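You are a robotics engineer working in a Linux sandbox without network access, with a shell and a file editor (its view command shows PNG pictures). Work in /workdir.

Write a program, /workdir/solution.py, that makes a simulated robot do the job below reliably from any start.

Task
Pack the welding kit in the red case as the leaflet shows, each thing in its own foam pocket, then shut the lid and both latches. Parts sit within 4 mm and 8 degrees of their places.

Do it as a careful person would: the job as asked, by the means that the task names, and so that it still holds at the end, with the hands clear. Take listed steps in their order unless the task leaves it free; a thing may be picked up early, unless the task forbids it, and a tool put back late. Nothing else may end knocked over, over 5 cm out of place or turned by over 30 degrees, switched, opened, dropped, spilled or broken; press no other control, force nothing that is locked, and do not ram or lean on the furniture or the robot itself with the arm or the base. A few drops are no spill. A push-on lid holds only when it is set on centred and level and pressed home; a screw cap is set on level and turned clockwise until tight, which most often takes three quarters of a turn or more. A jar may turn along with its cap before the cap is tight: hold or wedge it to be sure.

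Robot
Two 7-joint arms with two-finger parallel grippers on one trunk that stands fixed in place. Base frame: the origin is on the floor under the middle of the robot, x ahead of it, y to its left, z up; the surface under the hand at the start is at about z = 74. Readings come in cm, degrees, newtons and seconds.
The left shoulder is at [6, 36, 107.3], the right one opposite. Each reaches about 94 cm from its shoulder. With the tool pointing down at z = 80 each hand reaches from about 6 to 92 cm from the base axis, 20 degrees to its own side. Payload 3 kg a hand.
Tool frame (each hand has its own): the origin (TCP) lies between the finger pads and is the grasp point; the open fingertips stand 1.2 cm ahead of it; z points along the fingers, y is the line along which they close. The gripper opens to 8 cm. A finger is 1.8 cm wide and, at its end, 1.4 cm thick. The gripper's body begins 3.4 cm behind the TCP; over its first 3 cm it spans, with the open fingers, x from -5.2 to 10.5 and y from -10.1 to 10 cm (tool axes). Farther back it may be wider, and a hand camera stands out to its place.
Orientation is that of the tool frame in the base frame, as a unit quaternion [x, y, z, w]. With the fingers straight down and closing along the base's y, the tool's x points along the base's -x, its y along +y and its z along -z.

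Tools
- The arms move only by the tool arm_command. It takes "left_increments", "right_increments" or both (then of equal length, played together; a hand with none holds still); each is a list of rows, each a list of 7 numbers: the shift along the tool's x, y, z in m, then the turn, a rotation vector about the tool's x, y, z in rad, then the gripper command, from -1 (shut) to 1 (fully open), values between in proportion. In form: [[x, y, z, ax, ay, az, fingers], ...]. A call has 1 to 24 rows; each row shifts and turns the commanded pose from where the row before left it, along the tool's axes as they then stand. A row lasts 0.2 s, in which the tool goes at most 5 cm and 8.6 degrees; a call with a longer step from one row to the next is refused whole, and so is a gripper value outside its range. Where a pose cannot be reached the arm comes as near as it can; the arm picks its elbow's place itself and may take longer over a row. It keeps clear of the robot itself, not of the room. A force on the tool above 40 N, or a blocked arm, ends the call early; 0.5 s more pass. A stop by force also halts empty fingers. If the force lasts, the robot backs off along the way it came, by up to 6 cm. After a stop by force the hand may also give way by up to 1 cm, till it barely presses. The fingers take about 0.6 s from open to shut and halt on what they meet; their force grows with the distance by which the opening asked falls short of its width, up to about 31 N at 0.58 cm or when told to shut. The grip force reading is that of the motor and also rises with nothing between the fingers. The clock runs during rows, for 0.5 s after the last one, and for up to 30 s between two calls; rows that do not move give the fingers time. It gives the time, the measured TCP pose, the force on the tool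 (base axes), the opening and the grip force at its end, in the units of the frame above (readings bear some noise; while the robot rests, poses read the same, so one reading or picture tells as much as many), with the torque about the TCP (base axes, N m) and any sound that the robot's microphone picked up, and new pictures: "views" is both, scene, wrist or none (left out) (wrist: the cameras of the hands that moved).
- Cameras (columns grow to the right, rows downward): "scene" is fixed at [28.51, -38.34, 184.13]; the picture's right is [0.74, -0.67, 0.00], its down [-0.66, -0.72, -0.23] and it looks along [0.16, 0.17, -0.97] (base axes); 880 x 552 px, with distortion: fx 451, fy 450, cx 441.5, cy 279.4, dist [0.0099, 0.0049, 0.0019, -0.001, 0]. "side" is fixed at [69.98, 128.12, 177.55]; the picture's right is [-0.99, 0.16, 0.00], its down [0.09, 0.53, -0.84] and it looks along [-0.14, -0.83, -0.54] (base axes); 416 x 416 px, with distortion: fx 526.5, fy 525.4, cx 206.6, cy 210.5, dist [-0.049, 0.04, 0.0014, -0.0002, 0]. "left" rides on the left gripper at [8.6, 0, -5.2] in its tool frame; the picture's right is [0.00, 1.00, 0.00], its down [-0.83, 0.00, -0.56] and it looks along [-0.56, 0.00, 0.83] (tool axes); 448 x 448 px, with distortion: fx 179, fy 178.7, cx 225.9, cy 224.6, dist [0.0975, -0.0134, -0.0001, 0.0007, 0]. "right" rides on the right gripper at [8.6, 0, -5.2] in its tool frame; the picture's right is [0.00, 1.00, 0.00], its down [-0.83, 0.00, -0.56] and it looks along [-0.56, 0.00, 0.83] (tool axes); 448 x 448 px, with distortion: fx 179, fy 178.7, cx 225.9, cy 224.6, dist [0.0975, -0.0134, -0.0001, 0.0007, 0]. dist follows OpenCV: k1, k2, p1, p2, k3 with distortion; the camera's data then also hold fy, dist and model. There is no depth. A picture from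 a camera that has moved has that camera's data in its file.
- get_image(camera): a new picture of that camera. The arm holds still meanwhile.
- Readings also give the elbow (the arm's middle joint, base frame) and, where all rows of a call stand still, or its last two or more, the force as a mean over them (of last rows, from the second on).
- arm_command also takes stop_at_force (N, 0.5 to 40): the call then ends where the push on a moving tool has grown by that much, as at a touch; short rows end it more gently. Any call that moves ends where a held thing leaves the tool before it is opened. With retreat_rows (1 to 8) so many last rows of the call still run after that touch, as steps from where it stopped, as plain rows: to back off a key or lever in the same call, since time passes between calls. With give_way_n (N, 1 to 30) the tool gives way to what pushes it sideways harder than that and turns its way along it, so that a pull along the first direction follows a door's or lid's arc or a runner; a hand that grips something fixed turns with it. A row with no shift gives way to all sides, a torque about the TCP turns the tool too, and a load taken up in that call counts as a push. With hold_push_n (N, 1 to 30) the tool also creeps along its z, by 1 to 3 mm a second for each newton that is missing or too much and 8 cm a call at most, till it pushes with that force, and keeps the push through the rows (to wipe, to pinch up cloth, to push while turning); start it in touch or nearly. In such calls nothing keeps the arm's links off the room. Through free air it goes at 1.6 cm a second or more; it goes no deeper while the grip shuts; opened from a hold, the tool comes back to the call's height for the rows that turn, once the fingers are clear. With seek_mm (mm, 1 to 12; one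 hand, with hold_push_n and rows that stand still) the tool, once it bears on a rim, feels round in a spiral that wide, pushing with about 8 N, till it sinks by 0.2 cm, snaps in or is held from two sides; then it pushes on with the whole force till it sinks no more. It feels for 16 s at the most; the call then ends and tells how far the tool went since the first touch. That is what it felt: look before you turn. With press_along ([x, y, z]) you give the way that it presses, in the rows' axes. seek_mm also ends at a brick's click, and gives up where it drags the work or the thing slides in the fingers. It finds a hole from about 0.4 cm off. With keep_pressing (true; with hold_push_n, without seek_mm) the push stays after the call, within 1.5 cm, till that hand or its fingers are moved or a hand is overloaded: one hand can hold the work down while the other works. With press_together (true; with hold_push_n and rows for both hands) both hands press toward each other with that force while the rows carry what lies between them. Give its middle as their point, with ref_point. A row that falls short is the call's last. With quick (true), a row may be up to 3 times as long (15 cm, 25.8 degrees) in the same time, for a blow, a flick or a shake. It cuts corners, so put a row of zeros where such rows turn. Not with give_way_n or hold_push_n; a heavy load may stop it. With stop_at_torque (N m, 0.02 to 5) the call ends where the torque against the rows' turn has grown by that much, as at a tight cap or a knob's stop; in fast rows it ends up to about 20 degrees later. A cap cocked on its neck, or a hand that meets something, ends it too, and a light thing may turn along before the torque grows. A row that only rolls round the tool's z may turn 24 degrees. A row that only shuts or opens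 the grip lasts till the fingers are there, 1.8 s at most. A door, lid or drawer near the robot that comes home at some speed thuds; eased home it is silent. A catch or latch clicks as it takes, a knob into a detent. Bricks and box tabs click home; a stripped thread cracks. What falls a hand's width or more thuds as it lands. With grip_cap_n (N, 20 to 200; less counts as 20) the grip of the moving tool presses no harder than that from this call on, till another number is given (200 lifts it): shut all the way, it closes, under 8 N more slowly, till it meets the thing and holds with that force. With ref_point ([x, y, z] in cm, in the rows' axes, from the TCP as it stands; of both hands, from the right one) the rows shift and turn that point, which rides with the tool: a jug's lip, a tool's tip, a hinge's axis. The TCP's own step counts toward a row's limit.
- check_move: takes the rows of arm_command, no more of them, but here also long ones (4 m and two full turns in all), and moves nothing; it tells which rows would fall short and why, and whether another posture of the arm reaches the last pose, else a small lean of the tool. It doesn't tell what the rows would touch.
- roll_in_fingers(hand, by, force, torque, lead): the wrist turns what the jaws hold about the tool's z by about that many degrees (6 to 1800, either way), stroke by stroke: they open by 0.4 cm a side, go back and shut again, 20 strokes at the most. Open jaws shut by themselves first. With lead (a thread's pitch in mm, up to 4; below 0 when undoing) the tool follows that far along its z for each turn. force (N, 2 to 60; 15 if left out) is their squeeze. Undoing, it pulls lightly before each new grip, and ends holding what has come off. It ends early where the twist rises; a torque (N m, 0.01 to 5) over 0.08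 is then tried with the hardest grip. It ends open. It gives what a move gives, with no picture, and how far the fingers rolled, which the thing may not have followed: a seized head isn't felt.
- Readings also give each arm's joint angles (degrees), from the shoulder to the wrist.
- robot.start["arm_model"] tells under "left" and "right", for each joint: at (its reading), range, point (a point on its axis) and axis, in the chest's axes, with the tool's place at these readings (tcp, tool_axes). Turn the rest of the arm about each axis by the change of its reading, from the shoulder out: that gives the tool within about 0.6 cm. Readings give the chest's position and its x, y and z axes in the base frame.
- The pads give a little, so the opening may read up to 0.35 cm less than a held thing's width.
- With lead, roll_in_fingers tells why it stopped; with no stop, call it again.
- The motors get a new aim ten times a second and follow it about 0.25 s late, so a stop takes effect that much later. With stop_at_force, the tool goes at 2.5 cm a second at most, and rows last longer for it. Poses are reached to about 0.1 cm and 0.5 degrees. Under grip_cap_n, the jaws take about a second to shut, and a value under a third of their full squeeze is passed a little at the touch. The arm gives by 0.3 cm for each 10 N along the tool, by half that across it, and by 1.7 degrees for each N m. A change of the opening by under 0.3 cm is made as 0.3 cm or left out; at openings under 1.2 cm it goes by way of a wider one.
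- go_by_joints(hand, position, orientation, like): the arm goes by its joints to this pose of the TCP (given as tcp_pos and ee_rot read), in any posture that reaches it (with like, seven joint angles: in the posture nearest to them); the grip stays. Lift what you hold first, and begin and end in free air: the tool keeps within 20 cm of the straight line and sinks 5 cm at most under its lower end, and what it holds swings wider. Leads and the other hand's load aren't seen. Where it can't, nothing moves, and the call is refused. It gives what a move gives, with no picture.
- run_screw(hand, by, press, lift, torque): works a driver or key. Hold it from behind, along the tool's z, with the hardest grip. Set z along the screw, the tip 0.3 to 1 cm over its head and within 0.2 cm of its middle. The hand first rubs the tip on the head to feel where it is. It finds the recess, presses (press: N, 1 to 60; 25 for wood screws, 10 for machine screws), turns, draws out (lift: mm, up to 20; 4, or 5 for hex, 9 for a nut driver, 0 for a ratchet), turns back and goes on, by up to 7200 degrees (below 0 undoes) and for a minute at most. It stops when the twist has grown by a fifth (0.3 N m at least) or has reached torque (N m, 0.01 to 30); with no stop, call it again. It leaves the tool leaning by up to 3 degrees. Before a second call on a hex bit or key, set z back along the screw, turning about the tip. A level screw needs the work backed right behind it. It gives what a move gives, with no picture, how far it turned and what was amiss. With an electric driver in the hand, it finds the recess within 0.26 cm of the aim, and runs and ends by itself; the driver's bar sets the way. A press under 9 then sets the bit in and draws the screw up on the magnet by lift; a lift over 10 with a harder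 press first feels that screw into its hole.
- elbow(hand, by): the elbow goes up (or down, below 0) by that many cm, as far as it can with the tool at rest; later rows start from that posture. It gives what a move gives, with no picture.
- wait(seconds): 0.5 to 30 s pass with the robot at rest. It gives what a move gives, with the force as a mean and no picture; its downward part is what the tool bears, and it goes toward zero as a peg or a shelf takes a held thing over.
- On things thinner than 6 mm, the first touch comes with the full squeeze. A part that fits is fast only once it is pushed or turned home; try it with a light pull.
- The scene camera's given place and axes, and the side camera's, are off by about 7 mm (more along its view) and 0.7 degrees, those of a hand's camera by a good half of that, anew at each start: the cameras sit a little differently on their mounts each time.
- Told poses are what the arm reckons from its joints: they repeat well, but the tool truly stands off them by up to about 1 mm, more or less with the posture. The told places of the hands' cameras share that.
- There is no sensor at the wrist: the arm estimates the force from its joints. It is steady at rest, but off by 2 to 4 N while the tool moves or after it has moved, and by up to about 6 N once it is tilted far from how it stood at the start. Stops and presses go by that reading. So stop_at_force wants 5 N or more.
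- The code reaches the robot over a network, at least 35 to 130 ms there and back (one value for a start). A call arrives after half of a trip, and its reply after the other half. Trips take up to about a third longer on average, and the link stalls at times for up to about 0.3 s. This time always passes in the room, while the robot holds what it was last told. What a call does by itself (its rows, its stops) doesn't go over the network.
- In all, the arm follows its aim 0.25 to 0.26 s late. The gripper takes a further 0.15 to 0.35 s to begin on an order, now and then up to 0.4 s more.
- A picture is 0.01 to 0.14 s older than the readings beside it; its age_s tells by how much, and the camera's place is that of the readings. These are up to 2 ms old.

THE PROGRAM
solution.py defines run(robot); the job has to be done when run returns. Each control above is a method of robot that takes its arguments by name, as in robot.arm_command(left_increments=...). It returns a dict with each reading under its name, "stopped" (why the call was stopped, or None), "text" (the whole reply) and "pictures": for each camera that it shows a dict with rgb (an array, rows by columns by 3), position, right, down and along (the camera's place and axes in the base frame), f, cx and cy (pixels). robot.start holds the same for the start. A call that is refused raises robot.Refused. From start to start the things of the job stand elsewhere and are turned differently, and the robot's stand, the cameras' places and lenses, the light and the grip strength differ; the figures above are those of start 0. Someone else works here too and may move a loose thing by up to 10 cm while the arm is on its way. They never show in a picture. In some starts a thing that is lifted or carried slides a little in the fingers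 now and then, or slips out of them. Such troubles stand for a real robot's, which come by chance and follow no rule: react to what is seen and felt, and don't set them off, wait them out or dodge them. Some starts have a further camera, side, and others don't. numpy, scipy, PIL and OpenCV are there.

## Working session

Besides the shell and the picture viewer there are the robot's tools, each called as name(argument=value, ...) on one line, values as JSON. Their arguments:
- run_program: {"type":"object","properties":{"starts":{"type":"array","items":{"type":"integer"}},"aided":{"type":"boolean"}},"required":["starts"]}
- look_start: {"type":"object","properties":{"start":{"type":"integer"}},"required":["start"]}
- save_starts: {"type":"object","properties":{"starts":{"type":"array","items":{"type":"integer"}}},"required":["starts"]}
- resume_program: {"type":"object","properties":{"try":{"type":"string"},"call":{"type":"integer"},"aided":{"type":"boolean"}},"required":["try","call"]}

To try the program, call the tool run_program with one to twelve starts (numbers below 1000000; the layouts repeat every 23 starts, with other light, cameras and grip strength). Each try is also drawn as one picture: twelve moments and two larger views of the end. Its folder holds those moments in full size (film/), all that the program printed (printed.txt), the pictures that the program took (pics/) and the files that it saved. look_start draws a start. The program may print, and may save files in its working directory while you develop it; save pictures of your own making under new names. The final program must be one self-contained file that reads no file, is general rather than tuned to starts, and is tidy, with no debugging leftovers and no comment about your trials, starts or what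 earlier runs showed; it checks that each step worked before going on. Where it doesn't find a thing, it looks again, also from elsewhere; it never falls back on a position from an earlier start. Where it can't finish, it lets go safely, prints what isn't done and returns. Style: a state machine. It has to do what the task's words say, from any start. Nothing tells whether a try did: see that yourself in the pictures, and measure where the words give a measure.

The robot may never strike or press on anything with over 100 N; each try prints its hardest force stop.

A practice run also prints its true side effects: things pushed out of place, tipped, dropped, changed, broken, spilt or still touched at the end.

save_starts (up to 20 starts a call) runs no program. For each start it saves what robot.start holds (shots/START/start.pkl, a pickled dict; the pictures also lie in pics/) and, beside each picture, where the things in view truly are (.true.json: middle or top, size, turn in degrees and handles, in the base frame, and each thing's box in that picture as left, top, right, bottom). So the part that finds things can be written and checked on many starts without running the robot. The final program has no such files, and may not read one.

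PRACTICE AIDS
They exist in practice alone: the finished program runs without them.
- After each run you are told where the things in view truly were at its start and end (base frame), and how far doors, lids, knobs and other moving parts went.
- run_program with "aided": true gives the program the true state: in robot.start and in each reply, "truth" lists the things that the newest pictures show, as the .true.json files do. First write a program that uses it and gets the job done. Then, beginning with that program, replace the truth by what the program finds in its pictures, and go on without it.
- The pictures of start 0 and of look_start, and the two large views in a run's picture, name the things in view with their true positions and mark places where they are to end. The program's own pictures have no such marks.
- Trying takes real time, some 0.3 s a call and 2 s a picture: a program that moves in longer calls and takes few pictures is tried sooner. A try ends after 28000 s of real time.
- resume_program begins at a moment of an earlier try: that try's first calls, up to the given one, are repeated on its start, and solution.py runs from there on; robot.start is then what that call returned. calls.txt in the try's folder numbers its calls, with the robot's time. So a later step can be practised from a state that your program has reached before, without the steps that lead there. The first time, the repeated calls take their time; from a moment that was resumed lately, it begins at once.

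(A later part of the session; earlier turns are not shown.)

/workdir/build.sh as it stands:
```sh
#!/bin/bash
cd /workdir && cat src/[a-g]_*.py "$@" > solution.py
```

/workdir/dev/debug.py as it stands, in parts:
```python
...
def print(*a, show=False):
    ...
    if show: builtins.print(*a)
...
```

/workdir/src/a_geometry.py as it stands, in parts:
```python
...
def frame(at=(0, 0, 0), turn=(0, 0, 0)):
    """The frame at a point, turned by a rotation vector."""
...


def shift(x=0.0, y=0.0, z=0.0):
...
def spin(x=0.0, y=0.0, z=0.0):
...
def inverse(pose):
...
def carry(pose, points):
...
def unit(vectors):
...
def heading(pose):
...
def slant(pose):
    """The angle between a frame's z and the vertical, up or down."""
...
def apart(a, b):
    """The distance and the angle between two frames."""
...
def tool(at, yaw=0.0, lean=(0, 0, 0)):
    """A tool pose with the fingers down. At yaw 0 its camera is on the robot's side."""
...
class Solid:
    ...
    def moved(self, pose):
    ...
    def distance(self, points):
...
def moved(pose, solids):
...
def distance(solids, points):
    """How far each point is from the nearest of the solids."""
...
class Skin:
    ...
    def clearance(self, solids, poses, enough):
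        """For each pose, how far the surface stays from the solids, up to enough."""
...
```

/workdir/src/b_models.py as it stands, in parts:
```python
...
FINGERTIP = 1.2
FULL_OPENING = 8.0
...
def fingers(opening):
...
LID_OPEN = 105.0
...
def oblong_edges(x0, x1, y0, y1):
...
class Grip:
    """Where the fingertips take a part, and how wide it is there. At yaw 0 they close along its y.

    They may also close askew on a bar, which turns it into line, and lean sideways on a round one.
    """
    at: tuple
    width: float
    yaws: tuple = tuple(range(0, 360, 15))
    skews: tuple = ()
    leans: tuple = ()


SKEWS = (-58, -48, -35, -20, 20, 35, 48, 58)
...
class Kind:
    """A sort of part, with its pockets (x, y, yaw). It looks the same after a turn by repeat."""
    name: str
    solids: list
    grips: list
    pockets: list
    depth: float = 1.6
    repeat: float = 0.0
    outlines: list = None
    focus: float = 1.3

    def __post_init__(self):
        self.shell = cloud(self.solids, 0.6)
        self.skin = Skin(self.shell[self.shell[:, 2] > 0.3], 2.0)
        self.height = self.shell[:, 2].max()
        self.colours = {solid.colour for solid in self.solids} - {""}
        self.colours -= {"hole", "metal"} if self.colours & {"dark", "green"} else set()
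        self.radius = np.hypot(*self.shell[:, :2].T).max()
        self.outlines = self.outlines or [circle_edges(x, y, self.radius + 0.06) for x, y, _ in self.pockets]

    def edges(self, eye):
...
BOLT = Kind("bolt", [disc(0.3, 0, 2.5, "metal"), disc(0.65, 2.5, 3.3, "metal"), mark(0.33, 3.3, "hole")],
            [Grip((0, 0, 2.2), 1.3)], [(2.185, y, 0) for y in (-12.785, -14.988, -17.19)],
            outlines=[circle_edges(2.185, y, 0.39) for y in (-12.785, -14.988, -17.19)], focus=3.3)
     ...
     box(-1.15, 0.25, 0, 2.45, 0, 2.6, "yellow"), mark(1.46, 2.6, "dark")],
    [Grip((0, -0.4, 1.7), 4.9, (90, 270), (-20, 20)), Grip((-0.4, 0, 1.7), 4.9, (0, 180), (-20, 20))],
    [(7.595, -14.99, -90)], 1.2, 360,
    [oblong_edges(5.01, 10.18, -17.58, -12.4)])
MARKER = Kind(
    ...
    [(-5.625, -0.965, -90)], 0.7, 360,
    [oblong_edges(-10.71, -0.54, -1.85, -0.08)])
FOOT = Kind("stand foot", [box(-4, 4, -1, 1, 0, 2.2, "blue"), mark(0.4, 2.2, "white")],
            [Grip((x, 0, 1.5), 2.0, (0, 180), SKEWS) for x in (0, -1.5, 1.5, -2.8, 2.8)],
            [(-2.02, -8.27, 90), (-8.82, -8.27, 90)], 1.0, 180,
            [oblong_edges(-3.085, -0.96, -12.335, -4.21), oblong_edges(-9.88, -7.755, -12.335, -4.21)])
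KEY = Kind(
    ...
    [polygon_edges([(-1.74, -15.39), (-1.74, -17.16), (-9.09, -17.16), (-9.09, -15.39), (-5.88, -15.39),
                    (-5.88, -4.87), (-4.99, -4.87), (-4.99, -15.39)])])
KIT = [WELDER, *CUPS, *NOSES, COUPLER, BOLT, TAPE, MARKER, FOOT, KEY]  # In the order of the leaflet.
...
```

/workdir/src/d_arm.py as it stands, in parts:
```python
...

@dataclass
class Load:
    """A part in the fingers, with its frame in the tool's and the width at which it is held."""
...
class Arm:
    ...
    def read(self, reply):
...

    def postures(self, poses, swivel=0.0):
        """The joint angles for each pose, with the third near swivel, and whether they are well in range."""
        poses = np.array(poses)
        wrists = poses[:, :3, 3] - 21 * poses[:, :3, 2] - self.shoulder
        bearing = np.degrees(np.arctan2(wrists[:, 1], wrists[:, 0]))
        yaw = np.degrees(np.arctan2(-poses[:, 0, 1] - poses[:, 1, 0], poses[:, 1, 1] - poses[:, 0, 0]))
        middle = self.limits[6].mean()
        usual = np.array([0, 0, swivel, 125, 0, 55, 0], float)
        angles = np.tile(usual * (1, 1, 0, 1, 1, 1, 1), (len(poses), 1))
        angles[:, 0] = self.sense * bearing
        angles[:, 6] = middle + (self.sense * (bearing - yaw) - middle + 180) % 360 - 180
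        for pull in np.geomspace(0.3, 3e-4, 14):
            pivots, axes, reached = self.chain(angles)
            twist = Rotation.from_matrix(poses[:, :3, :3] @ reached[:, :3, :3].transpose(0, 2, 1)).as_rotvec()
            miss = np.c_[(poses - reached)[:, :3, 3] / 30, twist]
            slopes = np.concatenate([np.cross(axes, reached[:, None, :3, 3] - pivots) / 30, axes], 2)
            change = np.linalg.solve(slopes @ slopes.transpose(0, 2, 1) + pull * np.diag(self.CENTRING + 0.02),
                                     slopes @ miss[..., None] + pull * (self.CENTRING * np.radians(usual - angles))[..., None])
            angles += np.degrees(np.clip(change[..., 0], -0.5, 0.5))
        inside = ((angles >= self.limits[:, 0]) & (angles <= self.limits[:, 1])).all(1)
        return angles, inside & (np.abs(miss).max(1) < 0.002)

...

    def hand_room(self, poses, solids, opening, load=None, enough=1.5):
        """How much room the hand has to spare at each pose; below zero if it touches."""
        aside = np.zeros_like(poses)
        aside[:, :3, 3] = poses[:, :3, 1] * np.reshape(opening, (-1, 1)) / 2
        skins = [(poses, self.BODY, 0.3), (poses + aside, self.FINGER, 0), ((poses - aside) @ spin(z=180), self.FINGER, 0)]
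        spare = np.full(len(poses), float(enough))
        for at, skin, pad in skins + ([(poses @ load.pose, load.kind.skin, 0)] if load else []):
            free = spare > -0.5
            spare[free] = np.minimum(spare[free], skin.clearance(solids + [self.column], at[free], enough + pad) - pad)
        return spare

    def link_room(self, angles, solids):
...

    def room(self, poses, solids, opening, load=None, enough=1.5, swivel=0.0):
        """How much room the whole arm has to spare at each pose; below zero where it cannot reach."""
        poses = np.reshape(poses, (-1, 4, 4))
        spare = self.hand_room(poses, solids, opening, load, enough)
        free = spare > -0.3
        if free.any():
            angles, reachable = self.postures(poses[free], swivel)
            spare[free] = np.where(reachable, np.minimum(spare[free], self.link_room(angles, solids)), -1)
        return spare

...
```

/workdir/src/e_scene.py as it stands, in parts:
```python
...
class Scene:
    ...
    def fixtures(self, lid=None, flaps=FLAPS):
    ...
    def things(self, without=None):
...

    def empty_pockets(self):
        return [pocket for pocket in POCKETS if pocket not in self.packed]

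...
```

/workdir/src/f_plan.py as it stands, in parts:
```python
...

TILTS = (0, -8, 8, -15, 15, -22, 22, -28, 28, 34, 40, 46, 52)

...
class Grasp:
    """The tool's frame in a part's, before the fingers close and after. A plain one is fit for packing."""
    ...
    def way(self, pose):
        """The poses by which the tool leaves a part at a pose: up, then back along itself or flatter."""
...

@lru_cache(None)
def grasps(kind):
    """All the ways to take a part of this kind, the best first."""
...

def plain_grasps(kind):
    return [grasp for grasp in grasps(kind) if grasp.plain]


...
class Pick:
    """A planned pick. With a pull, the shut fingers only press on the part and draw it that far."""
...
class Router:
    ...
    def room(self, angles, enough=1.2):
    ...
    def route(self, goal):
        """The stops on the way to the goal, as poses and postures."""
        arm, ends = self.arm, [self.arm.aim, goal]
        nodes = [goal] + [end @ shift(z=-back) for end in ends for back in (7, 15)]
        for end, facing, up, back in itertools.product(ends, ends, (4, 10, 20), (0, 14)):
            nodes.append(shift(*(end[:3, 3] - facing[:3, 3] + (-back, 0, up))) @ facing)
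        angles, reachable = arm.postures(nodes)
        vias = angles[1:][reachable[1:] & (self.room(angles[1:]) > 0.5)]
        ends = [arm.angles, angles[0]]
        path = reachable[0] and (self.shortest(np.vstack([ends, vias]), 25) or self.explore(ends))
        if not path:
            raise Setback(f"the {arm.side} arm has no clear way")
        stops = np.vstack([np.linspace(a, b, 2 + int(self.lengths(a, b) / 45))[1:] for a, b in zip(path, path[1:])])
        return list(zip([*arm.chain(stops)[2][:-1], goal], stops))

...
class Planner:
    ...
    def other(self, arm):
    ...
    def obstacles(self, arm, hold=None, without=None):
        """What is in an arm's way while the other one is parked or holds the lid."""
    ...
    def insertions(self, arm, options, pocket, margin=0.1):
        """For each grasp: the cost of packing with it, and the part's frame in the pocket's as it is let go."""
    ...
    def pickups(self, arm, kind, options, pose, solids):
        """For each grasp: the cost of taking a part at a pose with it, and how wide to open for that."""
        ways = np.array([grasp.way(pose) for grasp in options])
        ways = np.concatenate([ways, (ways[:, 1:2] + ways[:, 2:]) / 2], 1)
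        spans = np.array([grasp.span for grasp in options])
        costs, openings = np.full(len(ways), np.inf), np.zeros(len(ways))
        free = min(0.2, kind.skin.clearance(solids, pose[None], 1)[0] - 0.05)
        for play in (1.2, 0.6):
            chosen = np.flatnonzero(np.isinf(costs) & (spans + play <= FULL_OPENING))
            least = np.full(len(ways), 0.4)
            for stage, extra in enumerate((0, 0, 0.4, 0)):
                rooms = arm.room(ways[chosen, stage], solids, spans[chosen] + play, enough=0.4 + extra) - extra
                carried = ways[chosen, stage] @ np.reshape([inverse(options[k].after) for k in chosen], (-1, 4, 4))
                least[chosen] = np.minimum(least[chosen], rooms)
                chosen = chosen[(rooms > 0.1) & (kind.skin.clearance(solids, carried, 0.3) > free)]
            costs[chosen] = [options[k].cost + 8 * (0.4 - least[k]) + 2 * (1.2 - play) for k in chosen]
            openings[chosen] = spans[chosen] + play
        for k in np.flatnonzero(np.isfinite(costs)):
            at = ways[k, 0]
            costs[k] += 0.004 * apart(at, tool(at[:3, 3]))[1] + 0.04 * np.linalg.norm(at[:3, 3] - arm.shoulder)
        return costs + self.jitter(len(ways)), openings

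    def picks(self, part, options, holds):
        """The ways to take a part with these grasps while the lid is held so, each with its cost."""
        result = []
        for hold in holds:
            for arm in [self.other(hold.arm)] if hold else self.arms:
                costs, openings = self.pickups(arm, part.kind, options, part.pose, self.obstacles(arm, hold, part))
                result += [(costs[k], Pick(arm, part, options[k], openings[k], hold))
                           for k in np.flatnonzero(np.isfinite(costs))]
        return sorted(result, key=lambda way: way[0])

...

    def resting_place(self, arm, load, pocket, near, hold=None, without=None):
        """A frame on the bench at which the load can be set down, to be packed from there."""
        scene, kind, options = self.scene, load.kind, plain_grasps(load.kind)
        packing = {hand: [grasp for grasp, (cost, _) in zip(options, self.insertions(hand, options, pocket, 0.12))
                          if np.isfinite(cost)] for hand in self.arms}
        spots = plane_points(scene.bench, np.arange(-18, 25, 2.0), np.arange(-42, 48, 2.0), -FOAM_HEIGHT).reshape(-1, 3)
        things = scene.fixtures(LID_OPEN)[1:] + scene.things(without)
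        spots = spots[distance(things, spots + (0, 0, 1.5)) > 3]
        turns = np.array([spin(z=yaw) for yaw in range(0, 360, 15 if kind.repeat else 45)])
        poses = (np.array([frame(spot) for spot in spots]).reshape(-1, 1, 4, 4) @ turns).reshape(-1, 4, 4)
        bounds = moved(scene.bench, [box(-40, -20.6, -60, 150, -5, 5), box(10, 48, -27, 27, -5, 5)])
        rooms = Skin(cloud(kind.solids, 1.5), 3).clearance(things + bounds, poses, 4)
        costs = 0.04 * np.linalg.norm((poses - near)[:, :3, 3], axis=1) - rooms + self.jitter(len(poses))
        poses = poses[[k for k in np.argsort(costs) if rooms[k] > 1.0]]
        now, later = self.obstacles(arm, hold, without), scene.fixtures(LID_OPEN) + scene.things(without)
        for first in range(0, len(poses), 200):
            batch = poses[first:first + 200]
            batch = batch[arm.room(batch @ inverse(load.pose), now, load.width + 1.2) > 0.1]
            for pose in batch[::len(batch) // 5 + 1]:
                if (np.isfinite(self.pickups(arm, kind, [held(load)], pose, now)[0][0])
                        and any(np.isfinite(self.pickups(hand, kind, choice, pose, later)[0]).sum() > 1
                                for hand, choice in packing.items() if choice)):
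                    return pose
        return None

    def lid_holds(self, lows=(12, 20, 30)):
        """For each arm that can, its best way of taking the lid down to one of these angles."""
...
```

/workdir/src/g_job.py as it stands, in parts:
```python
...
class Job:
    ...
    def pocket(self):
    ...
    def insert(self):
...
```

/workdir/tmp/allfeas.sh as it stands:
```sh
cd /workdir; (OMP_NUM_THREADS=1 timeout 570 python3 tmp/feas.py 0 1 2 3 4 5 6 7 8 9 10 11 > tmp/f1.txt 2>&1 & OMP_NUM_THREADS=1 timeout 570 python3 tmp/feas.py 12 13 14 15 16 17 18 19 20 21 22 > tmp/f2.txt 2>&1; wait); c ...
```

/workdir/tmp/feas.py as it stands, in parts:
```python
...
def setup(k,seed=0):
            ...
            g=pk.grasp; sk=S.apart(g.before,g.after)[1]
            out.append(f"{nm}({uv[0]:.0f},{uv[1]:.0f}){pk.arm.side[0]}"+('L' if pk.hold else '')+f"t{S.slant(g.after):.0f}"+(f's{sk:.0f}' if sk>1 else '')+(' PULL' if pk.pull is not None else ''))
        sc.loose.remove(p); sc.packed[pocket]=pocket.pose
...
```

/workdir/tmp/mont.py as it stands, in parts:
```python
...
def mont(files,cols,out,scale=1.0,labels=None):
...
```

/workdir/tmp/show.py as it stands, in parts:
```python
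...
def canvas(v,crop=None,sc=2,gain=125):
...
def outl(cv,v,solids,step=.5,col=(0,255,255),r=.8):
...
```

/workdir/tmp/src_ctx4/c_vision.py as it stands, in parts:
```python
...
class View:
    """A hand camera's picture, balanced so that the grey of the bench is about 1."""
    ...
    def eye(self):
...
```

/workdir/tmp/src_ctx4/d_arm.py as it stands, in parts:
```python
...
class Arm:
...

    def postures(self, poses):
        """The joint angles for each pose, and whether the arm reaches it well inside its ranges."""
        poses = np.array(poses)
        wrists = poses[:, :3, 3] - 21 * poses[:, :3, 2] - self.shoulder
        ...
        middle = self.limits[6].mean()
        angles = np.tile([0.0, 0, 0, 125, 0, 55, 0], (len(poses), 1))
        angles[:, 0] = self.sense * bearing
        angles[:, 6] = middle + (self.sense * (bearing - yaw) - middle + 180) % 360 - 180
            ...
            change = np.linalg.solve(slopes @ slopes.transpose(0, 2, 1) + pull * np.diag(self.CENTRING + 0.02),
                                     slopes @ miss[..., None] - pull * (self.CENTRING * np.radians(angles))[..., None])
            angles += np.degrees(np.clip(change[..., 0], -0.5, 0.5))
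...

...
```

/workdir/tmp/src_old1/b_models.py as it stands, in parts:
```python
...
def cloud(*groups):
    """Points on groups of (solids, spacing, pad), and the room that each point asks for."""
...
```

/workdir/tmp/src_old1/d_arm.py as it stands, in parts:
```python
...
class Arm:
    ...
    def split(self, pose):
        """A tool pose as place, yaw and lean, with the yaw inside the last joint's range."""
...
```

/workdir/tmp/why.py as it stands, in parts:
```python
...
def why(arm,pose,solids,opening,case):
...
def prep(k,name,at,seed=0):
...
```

```bash
cd /workdir; cp -r src tmp/src_ctx5; python3 - <<'E'
import re
def sub(f,a,b,n=1):
    s=open(f).read(); assert s.count(a)>=1,(f,a); open(f,'w').write(s.replace(a,b) if n==0 else s.replace(a,b,n))
f='src/d_arm.py'
sub(f,'''def postures(self, poses, swivel=0.0):
        """The joint angles for each pose, with the third near swivel, and whether they are well in range."""''','''def postures(self, poses):
        """The joint angles for each pose, and whether they are well in range."""''')
sub(f,'''        usual = np.array([0, 0, swivel, 125, 0, 55, 0], float)
        angles = np.tile(usual * (1, 1, 0, 1, 1, 1, 1), (len(poses), 1))
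''','''        angles = np.tile([0.0, 0, 0, 125, 0, 55, 0], (len(poses), 1))
''')
sub(f,'''slopes @ miss[..., None] + pull * (self.CENTRING * np.radians(usual - angles))[..., None])''','''slopes @ miss[..., None] - pull * (self.CENTRING * np.radians(angles))[..., None])''')
sub(f,"enough=1.5, swivel=0.0):","enough=1.5):")
sub(f,"self.postures(poses[free], swivel)","self.postures(poses[free])")
f='src/b_models.py'
sub(f,'''    They may also close askew on a bar, which turns it into line, and lean sideways on a round one.
    """''','''    They may also close askew on a bar, which turns it into line, lean sideways on a round one,
    and take a thin one off their middle.
    """''')
sub(f,"    leans: tuple = ()\n","    leans: tuple = ()\n    offsets: tuple = ()\n")
sub(f,'''    """A sort of part, with its pockets (x, y, yaw). It looks the same after a turn by repeat."""''','''    """A sort of part, with its pockets (x, y, yaw). It looks the same after a turn by repeat.

    Pressed on at one of its tops, it can be drawn along the bench toward one of the headings in pulls.
    """''')
sub(f,"    focus: float = 1.3\n","    focus: float = 1.3\n    tops: tuple = ()\n    pulls: tuple = ()\n")
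sub(f,"[Grip((0, 0, 2.2), 1.3)]","[Grip((0, 0, 2.2), 1.3, offsets=(-0.5, 0.5))]")
sub(f,'''    [Grip((0, -0.4, 1.7), 4.9, (90, 270), (-20, 20)), Grip((-0.4, 0, 1.7), 4.9, (0, 180), (-20, 20))],
    [(7.595, -14.99, -90)], 1.2, 360,
    [oblong_edges(5.01, 10.18, -17.58, -12.4)])''','''    [Grip((0, -0.4, 1.7), 4.9, (90, 270), (-15, 15)), Grip((-0.4, 0, 1.7), 4.9, (0, 180), (-15, 15))],
    [(7.595, -14.99, -90)], 1.2, 360,
    [oblong_edges(5.01, 10.18, -17.58, -12.4)], tops=((0, 0, 2.6),), pulls=tuple(range(0, 360, 30)))''')
sub(f,"    [oblong_edges(-10.71, -0.54, -1.85, -0.08)])","    [oblong_edges(-10.71, -0.54, -1.85, -0.08)],\n    tops=tuple((0, y, 1.5) for y in (0, -2, 2.5, -4, 4)), pulls=(90, 270, 70, 110, 250, 290))")
sub(f,"Grip((x, 0, 1.5), 2.0,","Grip((x, 0, 1.6), 2.0,")
sub(f,"oblong_edges(-9.88, -7.755, -12.335, -4.21)])","oblong_edges(-9.88, -7.755, -12.335, -4.21)],\n            tops=tuple((x, 0, 2.2) for x in (0, -2.5, 2.5)), pulls=(0, 180, -15, 15, 165, 195))")
sub(f,"(-5.88, -4.87), (-4.99, -4.87), (-4.99, -15.39)])])","(-5.88, -4.87), (-4.99, -4.87), (-4.99, -15.39)])],\n    tops=tuple((0, y, 1.6) for y in (0, -2.5, 2.5)), pulls=(0, 45, 90, 270, 315))")
f='src/f_plan.py'
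s=open(f).read()
a=s.index("@lru_cache(None)\ndef grasps"); b=s.index("def plain_grasps")
s=s[:a]+'''def tilted_tool(tilt, sink):
    """A tilted tool with its tips at height 0, centred on their lowest stretch; and how long that is."""
    pad = np.array([(x, 0, z) for x in np.linspace(-0.9, 0.9, 19) for z in np.linspace(-1.2, FINGERTIP, 25)])
    tilted = tool((0, 0, 0)) @ spin(y=tilt)
    x, _, z = carry(tilted, pad).T
    sunk = x[z < z.min() + sink]
    return shift(-(sunk.min() + sunk.max()) / 2, 0, -z.min()) @ tilted, np.ptp(sunk)


@lru_cache(None)
def grasps(kind):
    """All the ways to take a part of this kind, the best first."""
    result = []
    for grip, tilt in itertools.product(kind.grips, TILTS):
        tilted, sunk = tilted_tool(tilt, min(1.3, kind.height - grip.at[2]))
        variants = ([(0, 0, 0)] + [(skew, 0, 0) for skew in grip.skews] + [(0, lean, 0) for lean in grip.leans]
                    + [(0, 0, offset) for offset in grip.offsets])
        for skew, lean, offset in variants:
            span = (grip.width + sunk * abs(np.sin(np.radians(skew)))) / np.cos(np.radians(skew))
            rise = max(0.0, (span / 2 + 2) * abs(np.sin(np.radians(lean))) + 0.2 - grip.at[2])
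            cost = 0.08 * (abs(tilt) + abs(skew)) + 0.3 * abs(lean) + 6 * abs(offset) + 0.4 * np.hypot(*grip.at[:2])
            for yaw in grip.yaws if span + 0.6 < FULL_OPENING else ():
                before, after = (frame(np.add(grip.at, (0, 0, rise)), (0, 0, yaw + off))
                                 @ frame((offset, 0, 0), (lean, 0, 0)) @ tilted for off in (skew, 0))
                if not skew or distance(kind.solids, carry(before, cloud(fingers(span + 0.6), 0.5))).min() > 0.05:
                    grasp = Grasp(before, after, grip.width, span, cost, 1.6 if skew else 0.5,
                                  plain=abs(tilt) <= 28 and not (skew or lean or offset))
                    result += [grasp] + [replace(grasp, cost=cost + 1, rise=2.3 - grasp.lift, flat=flat, plain=False)
                                         for flat in (0, 2.5) if tilt >= 15]
    return sorted(result, key=lambda grasp: grasp.cost)


@lru_cache(None)
def presses(kind):
    """All the ways to press on a part of this kind with the shut fingers."""
    result = []
    for top, yaw, tilt in itertools.product(kind.tops, range(0, 360, 15), TILTS[::2]):
        pose = frame(np.subtract(top, (0, 0, 0.2)), (0, 0, yaw)) @ tilted_tool(tilt, 0.05)[0]
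        result.append(Grasp(pose, pose, 0, 0, 0.08 * abs(tilt) + 0.4 * np.hypot(*top[:2]), 0.8, 1.0, plain=False))
    return result


'''+s[b:]
s=s.replace("for stage, extra in enumerate((0, 0, 0.4, 0)):","for stage, extra in enumerate((0, 0, 0.2, 0)):")
a=s.index("    def picks(self"); b=s.index("    def resting_place")
s=s[:a]+'''    def picks(self, part, options, holds, pose=None):
        """The ways to take a part with these grasps while the lid is held so, each with its cost."""
        result = []
        for hold in holds:
            for arm in [self.other(hold.arm)] if hold else self.arms:
                costs, openings = self.pickups(arm, part.kind, options, part.pose if pose is None else pose,
                                               self.obstacles(arm, hold, part))
                result += [(costs[k], Pick(arm, part, options[k], openings[k], hold))
                           for k in np.flatnonzero(np.isfinite(costs))]
        return sorted(result, key=lambda way: way[0])

    def direct_pick(self, part, pocket, hold):
        """The best pick after which the part can go straight into its pocket."""
        ways, totals = self.picks(part, plain_grasps(part.kind), [hold]), []
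        for arm in self.arms:
            own = [(cost, pick) for cost, pick in ways if pick.arm is arm]
            if own:
                packings = self.insertions(arm, [pick.grasp for _, pick in own], pocket)
                totals += [(cost + more, pick) for (cost, pick), (more, _) in zip(own, packings) if np.isfinite(more)]
        return replace(min(totals, key=lambda way: way[0])[1], direct=True) if totals else None

    def holds(self, hold):
        """The ways that the lid may be left or held, with the present one in place of its like."""
        return [None] + [hold if hold and hold.arm is other.arm else other for other in self.lid_holds()]

    def staged_pick(self, part, pocket, hold):
        """The best pick after which the part can be set down where it is easy to take."""
        ways = self.picks(part, grasps(part.kind), self.holds(hold))
        ways.sort(key=lambda way: way[0] + 3 * (way[1].hold is not hold))
        for _, pick in ways[:3] + ways[3::len(ways) // 4 + 1]:
            load = Load(part.kind, inverse(pick.grasp.after), pick.grasp.width)
            if self.resting_place(pick.arm, load, pocket, part.pose, pick.hold, part) is not None:
                return pick
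        return None

    def pull(self, part, hold):
        """The shortest way to draw a part along the bench to where it can be picked."""
        kind, holds = part.kind, self.holds(hold)
        starts = self.picks(part, presses(kind), holds) if kind.tops else []
        options = list({pick.grasp: None for _, pick in starts})
        around = self.scene.fixtures(LID_OPEN)[1:] + self.scene.things(part)
        for length in (4, 7, 10) if starts else ():
            ways = []
            for yaw in kind.pulls:
                step = (part.pose @ spin(z=yaw))[:3, 0] * length
                poses = np.array([shift(*step * share) @ part.pose for share in np.linspace(0, 1, length + 1)])
                rooms = kind.skin.clearance(around, poses, 0.5)
                if rooms.min() > rooms[0] - 0.1 and self.scene.on_bench(poses[-1]):
                    ends = {(pick.arm, pick.hold, pick.grasp): cost for cost, pick in self.picks(part, options, holds, poses[-1])}
                    drags = [(cost + ends[pick.arm, pick.hold, pick.grasp], pick) for cost, pick in starts
                             if (pick.arm, pick.hold, pick.grasp) in ends]
                    after = drags and self.picks(part, grasps(kind), holds, poses[-1])
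                    if len(after) > 3:
                        cost, pick = min(drags, key=lambda way: way[0])
                        ways.append((cost + 2 * after[3][0], replace(pick, pull=step)))
            if ways:
                return min(ways, key=lambda way: way[0])[1]
        return None

    def pick(self, part, pocket, hold=None):
        """The best way to get a part: straight into its pocket, else by a resting place, else by a pull."""
        return self.direct_pick(part, pocket, hold) or self.staged_pick(part, pocket, hold) or self.pull(part, hold)

'''+s[b:]
s=s.replace("@dataclass\nclass LidHold","@dataclass(frozen=True)\nclass LidHold")
open(f,'w').write(s)
sub('src/e_scene.py','''    def empty_pockets(self):''','''    def on_bench(self, pose):
        x, y, _ = carry(inverse(self.bench), pose[:3, 3])
        return -19 < x < 45 and y > -43

    def empty_pockets(self):''')
sub('tmp/feas.py',"(' PULL' if pk.pull is not None else '')","(f' PULL{pk.pull[:2]}' if pk.pull is not None else '')")
E
./build.sh; (OMP_NUM_THREADS=1 timeout 570 python3 tmp/feas.py 3 7 14 > tmp/f1.txt 2>&1 & OMP_NUM_THREADS=1 timeout 570 python3 tmp/feas.py 19 20 21 > tmp/f2.txt 2>&1; wait); cat tmp/f1.txt tmp/f2.txt
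```

```text
L3 r-11/12 l11/12 medcup(18,21)lLt0 cou(24,27)lt22 !!tapmea(28,-13,-50) stafoo(28,6)rLt52s48 key(20,-27)rLt8 21
L7 r-11/12 l11/12 larcup(19,13)lLt0 !!mar(35,-9,-16) stafoo(11,49)lt8s20 key(26,7)rLt15 24
L14 r-11/12 l11/12 mar(-4,-21)rt0 PULL[-3.6 -1.8] stafoo(28,18)lLt52s58 key(29,-10)rLt22 49
L19 r-11/12 l11/12 cou(17,22)lLt0 !!bol(25,25,38) mar(24,-11)rLt28s35 stafoo(18,40)lt0s35 stafoo(24,10)rLt8 27
L20 r-11/20 l11/12 medcup(21,16)rLt8 bol(-17,-1)rt40 tapmea(-18,-16)rt28 mar(25,-12)rLt28s20 stafoo(21,7)rLt0s20 26
L21 r-11/12 l11/12 !!medcup(24,24,174) key(28,-3)rLt22 14
```

```bash
cd /workdir/tmp; cat > t27.py <<'E'
from why import *
def go2(k,name,at,G=None,n=3):
    sc,arms,pl,p=prep(k,name,at)
    print('L',k,name,S.carry(S.inverse(sc.case),p.pose[:3,3]),round(S.heading(p.pose)),sc.case[:2,3])
    G=G or S.grasps(p.kind)
    for hold in [None]+pl.lid_holds():
      for arm in ([pl.other(hold.arm)] if hold else arms):
        so=pl.obstacles(arm,hold,p); W=np.array([g.way(p.pose) for g in G]); op=np.array([g.span+.6 for g in G])
        ok=np.array([arm.postures(W[:,j])[1] for j in range(3)]).all(0)
        if not ok.any(): continue
        r=np.full(len(G),-9.); 
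        rr=[]
        for j in range(3):
            an=arm.postures(W[ok,j])[0]; P=W[ok,j]
            h=np.min([S.distance(so,P[:,None,:3,3]+np.einsum('nij,mj->nmi',P[:,:3,:3],pts)).min(1)-pad for pts,pad in ((S.cloud(S.PALM+S.CAMERA_BODY+S.WRIST,3),.3),(S.cloud(S.fingers(op.min()),.9),0))],0)
            rr.append(np.minimum(h,arm.link_room(an,so)))
        r[ok]=np.min(rr,0)
        for i in np.argsort(-r)[:2]: print('  ',arm.side[0]+'L'*bool(hold),f"y{yaw(W[i,0]):.0f} t{S.slant(W[i,0]):.0f} s{S.apart(G[i].before,G[i].after)[1]:.0f}",' | '.join(why(arm,w,so,op[i],sc.case) for w in W[i]))
if __name__=='__main__':
  go2(19,'bolt',(25,25)); go2(21,'medium cup',(24,24)); go2(3,'tape',(28,-13),S.presses(S.TAPE)); go2(7,'marker',(35,-9),S.presses(S.MARKER))
E
time python3 t27.py
```

```text
L 19 bolt [25.2 25.4 -2.2] 38 [ 51.2 -14.6]
   r y22 t28 s0 -0.9 palm/[37 25  8] | -0.9 palm/[37 25  8] | -0.5 palm/[17 19 12]
   r y7 t22 s0 -1.1 palm/[37 25  8] | -1.1 palm/[37 25  8] | -0.5 palm/[17 19 12]
   l y-113 t22 s0 -0.4 cam/[37 25  8] | -0.4 cam/[37 25  8] | -0.4 cam/[37 25  8]
   l y22 t22 s0 -1.2 palm/[37 25  8] | -1.2 palm/[37 25  8] | -0.5 palm/[37 25  8]
   lL y22 t28 s0 -0.9 palm/[37 25  8] | -0.9 palm/[37 25  8] | 1.1 palm/[37 25  8]
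   lL y22 t28 s0 -1.1 palm/[37 25  8] | -1.1 palm/[37 25  8] | 0.6 palm/[37 25  8]
   rL y97 t46 s0 -1.2 wrist/[38 -1 29] | -1.2 wrist/[38 -1 29] | -1.6 wrist/[38 -1 29]
   rL y97 t46 s0 -1.2 wrist/[38 -1 29] | -1.2 wrist/[38 -1 29] | -1.2 wrist/[37  0 17]
L 21 medium cup [23.5 23.9 -2.2] 174 [56.2 -8.8]
   l y51 t22 s0 -0.5 wrist/[17 19 12] | -0.5 wrist/[17 19 12] | -0.5 palm/[17 19 12]
   l y36 t28 s0 -0.5 palm/[19  0 12] | -0.5 wrist/[17 19 12] | -0.5 palm/[17 19 12]
   lL y126 t22 s0 0.3 fing/[37 25  8] | 0.3 fing/[37 25  8] | 0.2 wrist/[37  0 17]
   lL y-9 t22 s0 -0.7 palm/[37 25  8] | -0.7 palm/[37 25  8] | 1.0 palm/[37 25  8]
L 3 tape [ 27.7 -13.1  -2.2] -50 [56.3 -9.4]
   r y-175 t40 s0 -0.5 wrist/[19  0 12] | -0.5 wrist/[19  0 12] | -0.5 wrist/[19  0 12]
   r y-175 t28 s0 -0.8 wrist/[ 21 -11  26] | -0.9 wrist/[ 21 -11  26] | -0.9 wrist/[ 21 -11  26]
   rL y-160 t52 s0 0.9 link1/[1 0 7] | 1.1 cam/[38 -1 29] | 0.2 cam/[37  0 17]
   rL y-145 t52 s0 -0.0 link1/[1 0 7] | 0.7 link1/[1 0 7] | 0.2 cam/[37  0 17]
L 7 marker [34.6 -9.3 -2.2] -16 [46.4 -9.5]
   r y-179 t40 s0 -1.6 link1/[19  0 12] | -1.3 link1/[19  0 12] | -0.8 wrist/[37  0 17]
   r y-179 t40 s0 -1.9 link0/[19  0 12] | -1.7 link0/[19  0 12] | -0.9 wrist/[37  0 17]
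   rL y-164 t52 s0 0.8 link0/[37  0 17] | 0.9 link0/[37  0 17] | -0.3 cam/[38 -1 29]
   rL y-149 t52 s0 0.3 wrist/[37  0 17] | -0.2 wrist/[37  0 17] | -0.2 wrist/[37  0 17]
real	0m41.369s
user	0m36.580s
sys	0m4.768s
```

```bash
cd /workdir; cat > tmp/sub.py <<'E'
def sub(f,a,b,n=1):
    f='/workdir/'+f; s=open(f).read(); assert s.count(a)>=1,(f,a); open(f,'w').write(s.replace(a,b) if n==0 else s.replace(a,b,n))
def between(f,a,b,new):
    f='/workdir/'+f; s=open(f).read(); i=s.index(a); j=s.index(b,i) if b else len(s); open(f,'w').write(s[:i]+new+s[j:])
E
cd tmp; python3 - <<'E'
from sub import *
f='src/f_plan.py'
sub(f,"TILTS = (0, -8, 8, -15, 15, -22, 22, -28, 28, 34, 40, 46, 52)","TILTS = (0, -8, 8, -15, 15, -22, 22, -28, 28, -34, 34, 40, 46, 52)")
sub(f,"range(0, 360, 15), TILTS[::2]):","range(0, 360, 15), (0, 15, 28, 40, 46, 52)):")
sub(f,"""        result.append(Grasp(pose, pose, 0, 0, 0.08 * abs(tilt) + 0.4 * np.hypot(*top[:2]), 0.8, 1.0, plain=False))""",
"""        result.append(Grasp(pose, pose, 0, 0, 0.08 * tilt + 0.4 * np.hypot(*top[:2]), 0.8, 0.2, tilt / 25, False))""")
sub(f,"""            for stage, extra in enumerate((0, 0, 0.2, 0)):
                rooms = arm.room(ways[chosen, stage], solids, spans[chosen] + play, enough=0.4 + extra) - extra
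                carried = ways[chosen, stage] @ np.reshape([inverse(options[k].after) for k in chosen], (-1, 4, 4))
                least[chosen] = np.minimum(least[chosen], rooms)
""","""            for stage, extra in enumerate((0, 0, 0.5, 0)):
                rooms = arm.room(ways[chosen, stage], solids, spans[chosen] + play, enough=0.4 + extra)
                carried = ways[chosen, stage] @ np.reshape([inverse(options[k].after) for k in chosen], (-1, 4, 4))
                least[chosen] = np.minimum(least[chosen], rooms - extra)
""")
sub(f,"""        for end, facing, up, back in itertools.product(ends, ends, (4, 10, 20), (0, 14)):""","""        nodes += [shift(*(-back * unit(end[:2, 2])), up) @ end for end in ends for back, up in ((4, 0), (8, 2), (14, 7))]
        for end, facing, up, back in itertools.product(ends, ends, (4, 10, 20), (0, 14)):""")
E
cd ..; ./build.sh; (OMP_NUM_THREADS=1 timeout 570 python3 tmp/feas.py 3 7  > tmp/f1.txt 2>&1 & OMP_NUM_THREADS=1 timeout 570 python3 tmp/feas.py 19 21 > tmp/f2.txt 2>&1; wait); cat tmp/f1.txt tmp/f2.txt
```

```text
L3 r-11/12 l11/12 medcup(18,21)lLt0 cou(24,27)lt22 tapmea(28,-13)rLt46 PULL[-1.4 -3.8] stafoo(28,6)lLt34s48 key(20,-27)rt22s20 27
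L7 r-11/12 l11/12 larcup(19,13)lLt0 mar(35,-9)rLt52 PULL[-4.1 -5.7] stafoo(11,49)lt8s20 key(26,7)rLt15 54
L19 r-11/12 l11/12 cou(17,22)lLt0 !!bol(25,25,38) mar(24,-11)rLt28s58 stafoo(18,40)lt0s35 stafoo(24,10)rLt8 29
L21 r-11/12 l11/12 medcup(24,24)lLt22 key(28,-3)rLt22 16
```

```bash
cd /workdir; ls shots/19/pics; python3 - <<'E'
import json,cv2,glob
import sys; sys.path.insert(0,'tmp')
from mont import mont
ims=[]
for f in sorted(glob.glob('shots/19/pics/*.true.json')):
    T=json.load(open(f)); T=T if isinstance(T,list) else T.get('things',T)
    for t in T:
        if 'bolt' in t['name'] and t['centre'][0]>70:
            print(f,t); im=cv2.imread(f.replace('.true.json','.png')); b=t['box']; cx,cy=int((b[0]+b[2])/2),int((b[1]+b[3])/2)
            im=cv2.copyMakeBorder(im,60,60,60,60,0)[cy:cy+120,cx:cx+120]; ims.append(im)
mont(ims,len(ims),'tmp/a.png',4)
E
```

```text
000_left.json
000_left.png
000_left.true.json
000_right.json
000_right.png
000_right.true.json
000_scene.json
000_scene.png
000_scene.true.json
000_side.json
000_side.png
000_side.true.json
shots/19/pics/000_left.true.json {'name': 'die bolt', 'centre': [76.3, 10.8, 75.6], 'size': [1.3, 1.3, 3.3], 'yaw': 38.0, 'tilt': 0, 'foot_top_z': [74.0, 77.3], 'box': [197, 245, 202, 256]}
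shots/19/pics/000_right.true.json {'name': 'die bolt', 'centre': [76.3, 10.8, 75.6], 'size': [1.3, 1.3, 3.3], 'yaw': 38.0, 'tilt': 0, 'foot_top_z': [74.0, 77.3]}Traceback (most recent call last):
  File "<stdin>", line 9, in <module>
KeyError: 'box'
```

View /workdir/tmp/a.png

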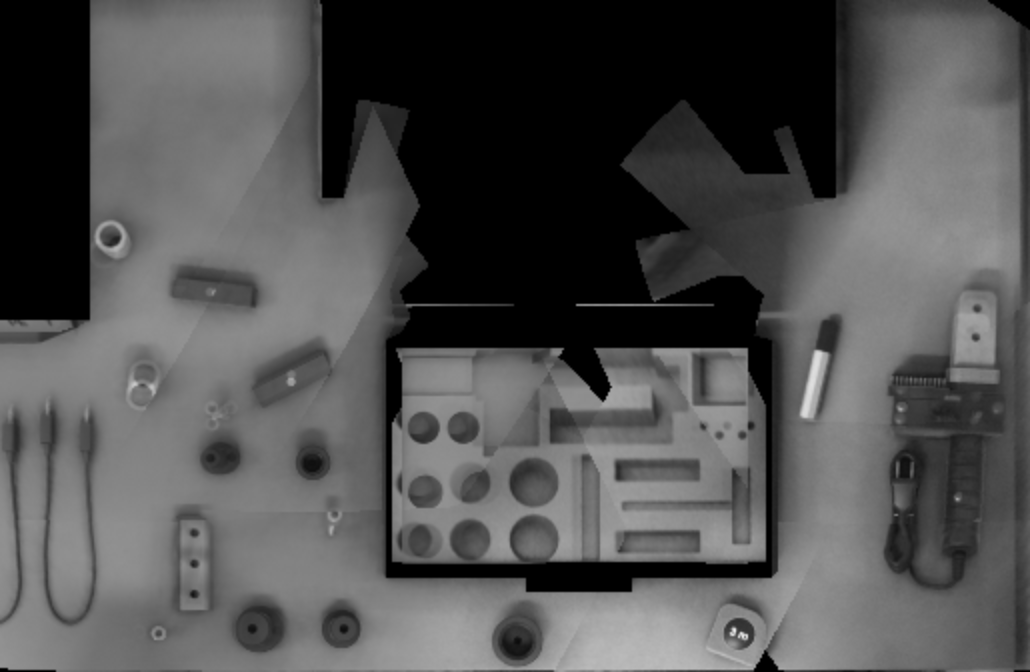

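```bash
cd /workdir; python3 - <<'E'
import sys; sys.path.insert(0,'tmp')
from feas import *
sc,arms,pl=setup(19)
st=pickle.load(open('shots/19/start.pkl','rb'))
ims=[]
for a in arms[1:]:
    v=S.View(st['pictures'][a.side],a); cv=canvas(v,(150,170,270,290),6)
    outl(cv,v,S.moved(sc.bench,S.STAND),1.5,r=1.2); ims.append(cv[0])
mont(ims,1,'tmp/a.png')
E
```

```text
(no output)
```

View /workdir/tmp/a.png

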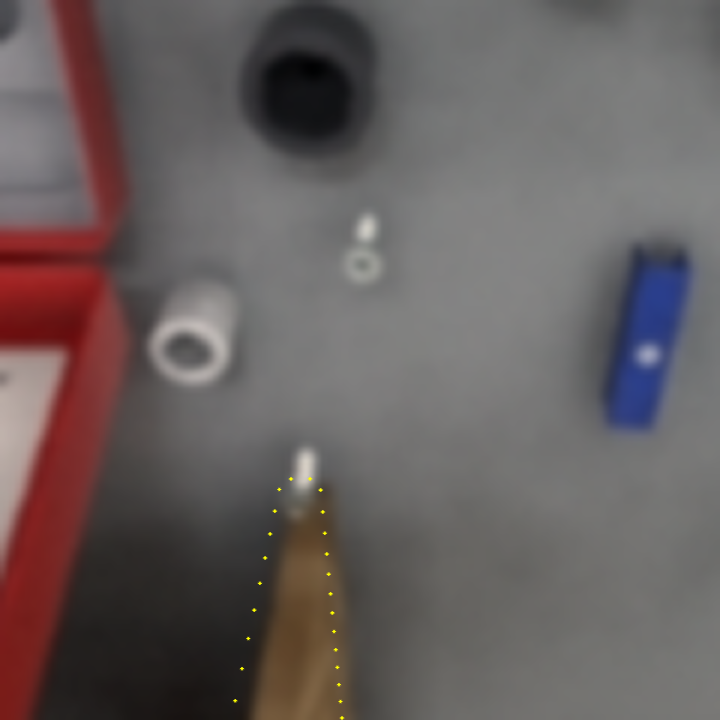

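```bash
cd /workdir/tmp; cat > t28.py <<'E'
from why import *
import itertools
sc,arms,pl,p=prep(19,'bolt',(25,25)); p.pose[:3,:3]=np.eye(3)
print([(q.kind.name,S.carry(S.inverse(sc.case),q.pose[:3,3])[:2]) for q in sc.loose])
G=[];M=[]
for yw,t,off in itertools.product(range(0,360,5),range(-40,65,4),(-.6,-.3,0,.3,.6)):
    T=S.frame((0,0,2.2),(0,0,yw))@S.shift(off)@S.tilted_tool(t,1.1)[0]; G.append(p.pose@T); M.append((yw,t,off))
G=np.array(G)
for hold in [None]+pl.lid_holds():
  for arm in ([pl.other(hold.arm)] if hold else arms):
    so=pl.obstacles(arm,hold,p); r=arm.room(G,so,1.9); o=np.argsort(-r)[:8]
    print(arm.side,bool(hold),[(M[i],round(r[i],2)) for i in o if r[i]>-.1])
E
time python3 t28.py
```

```text
[('bolt', array([12.8, 28.9])), ('bolt', array([-15.1,   8.2])), ('bolt', array([25.2, 25.4])), ('stand foot', array([17.7, 40.2])), ('stand foot', array([24.2,  9.7])), ('tape measure', array([-15.3, -24.1])), ('marker', array([ 24.4, -11.2])), ('key', array([ 19., -34.]))]
right False []
left False [((310, -40, -0.6), np.float64(0.02)), ((305, -40, -0.6), np.float64(-0.07))]
left True [((180, 60, 0.6), np.float64(0.09)), ((330, -40, -0.6), np.float64(0.05)), ((325, -40, -0.6), np.float64(0.03)), ((320, -40, -0.6), np.float64(0.02)), ((310, -40, -0.6), np.float64(0.02)), ((315, -40, -0.6), np.float64(0.02)), ((180, 64, 0.6), np.float64(-0.0)), ((10, -40, -0.6), np.float64(-0.01))]
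right True []
real	0m7.271s
user	0m5.949s
sys	0m1.520s
```

```bash
cd /workdir/tmp; python3 - <<'E'
from sub import *
f='src/f_plan.py'
sub(f,"-34, 34, 40, 46, 52)","-34, 34, -40, 40, 46, 52, 58)")
sub(f,"chosen = chosen[(rooms > 0.1) &","chosen = chosen[(rooms > margins[chosen]) &")
sub(f,"        spans = np.array([grasp.span for grasp in options])\n","        spans, margins = np.array([(grasp.span, 0.1 if grasp.plain else 0.03) for grasp in options]).T\n")
sub('src/b_models.py',"[Grip((0, 0, 2.2), 1.3, offsets=(-0.5, 0.5))]","[Grip((0, 0, 2.3), 1.3, offsets=(-0.6, 0.6))]")
E
cd ..; ./build.sh; timeout 570 python3 tmp/feas.py 19
```

```text
L19 r-11/12 l11/12 cou(17,22)lLt0 bol(25,25)lLt40 mar(24,-11)rLt28s58 stafoo(18,40)lt0s35 stafoo(24,10)rLt8 30
```

```bash
cd /workdir; cd tmp; cat > t29.py <<'E'
from show import *
import glob
np.set_printoptions(suppress=True,precision=1)
for st in range(100,112):
    d=pickle.load(open(f'/workdir/runs/015_start{st}/log.pkl','rb')); inv=S.inverse(d['case']); seen={}
    for i,e in enumerate(d['log']):
        for t in e['truth'] or []:
            c=S.carry(inv,t['centre']); 
            if abs(c[0])<11.5 and abs(c[1])<19 or t['foot_top_z'][0]>74.05: continue
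            k=t['name']; old=seen.setdefault(k,[])
            m=[o for o in old if np.linalg.norm(o[0]-c)<1]
            if m: m[0][2]=i
            else: old.append([c,i,i,t['yaw'],S.carry(inv,e['tool'][:3,3])])
    for k,o in seen.items():
        n={'bolt':3,'coupler':2,'foot':2}.get(k.split()[-1],1)
        if len(o)>n: print(st,k,[(x[0][:2],x[1],x[2],x[3],'tcp',x[4]) for x in o])
E
python3 t29.py
```

```text
102 yellow tape measure [(array([ 20.9, -33.4]), 0, 90, 117.0, 'tcp', array([-16.7,  -8.8,  43.8])), (array([ 19.9, -34. ]), 91, 93, -15.0, 'tcp', array([ 15.7, -32. ,   6.1]))]
103 white trial coupler [(array([ 1.5, 26.3]), 0, 64, 99.0, 'tcp', array([-16.6,   1. ,  43.9])), (array([21.8, 33.3]), 0, 68, -41.0, 'tcp', array([-16.6,   1. ,  43.9])), (array([27.7, 41.3]), 69, 73, -43.0, 'tcp', array([21.9, 33.4,  6. ]))]
104 large cup die [(array([-18.3,   6.1]), 0, 39, -119.0, 'tcp', array([-6.5, -8.8, 43.8])), (array([-17.3,  -2.1]), 40, 114, -117.0, 'tcp', array([-18.2,   6.2,   6.1]))]
106 white trial coupler [(array([-17. ,  37.8]), 0, 61, -88.0, 'tcp', array([-6.5, -8.9, 43.8])), (array([-13.1,  32.7]), 0, 56, 46.0, 'tcp', array([-6.5, -8.9, 43.8])), (array([-14.8,  23.4]), 57, 93, 46.0, 'tcp', array([-13. ,  32.6,   6.1]))]
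109 white trial coupler [(array([11.1, 38.9]), 0, 59, -164.0, 'tcp', array([-6.6, -9.1, 43.9])), (array([-8.8, 31.3]), 0, 64, 102.0, 'tcp', array([-6.6, -9.1, 43.9])), (array([-15.1,  32.8]), 65, 80, 106.0, 'tcp', array([-8.7, 31.4,  6. ]))]
111 blue stand foot [(array([17.2, 39.6]), 0, 82, 175.0, 'tcp', array([-11.7,  -4. ,  43.8])), (array([23.7,  9. ]), 0, 87, 0.0, 'tcp', array([-11.7,  -4. ,  43.8])), (array([17.3, 40.7]), 83, 83, -164.0, 'tcp', array([14.2, 39.8,  0.7]))]
```

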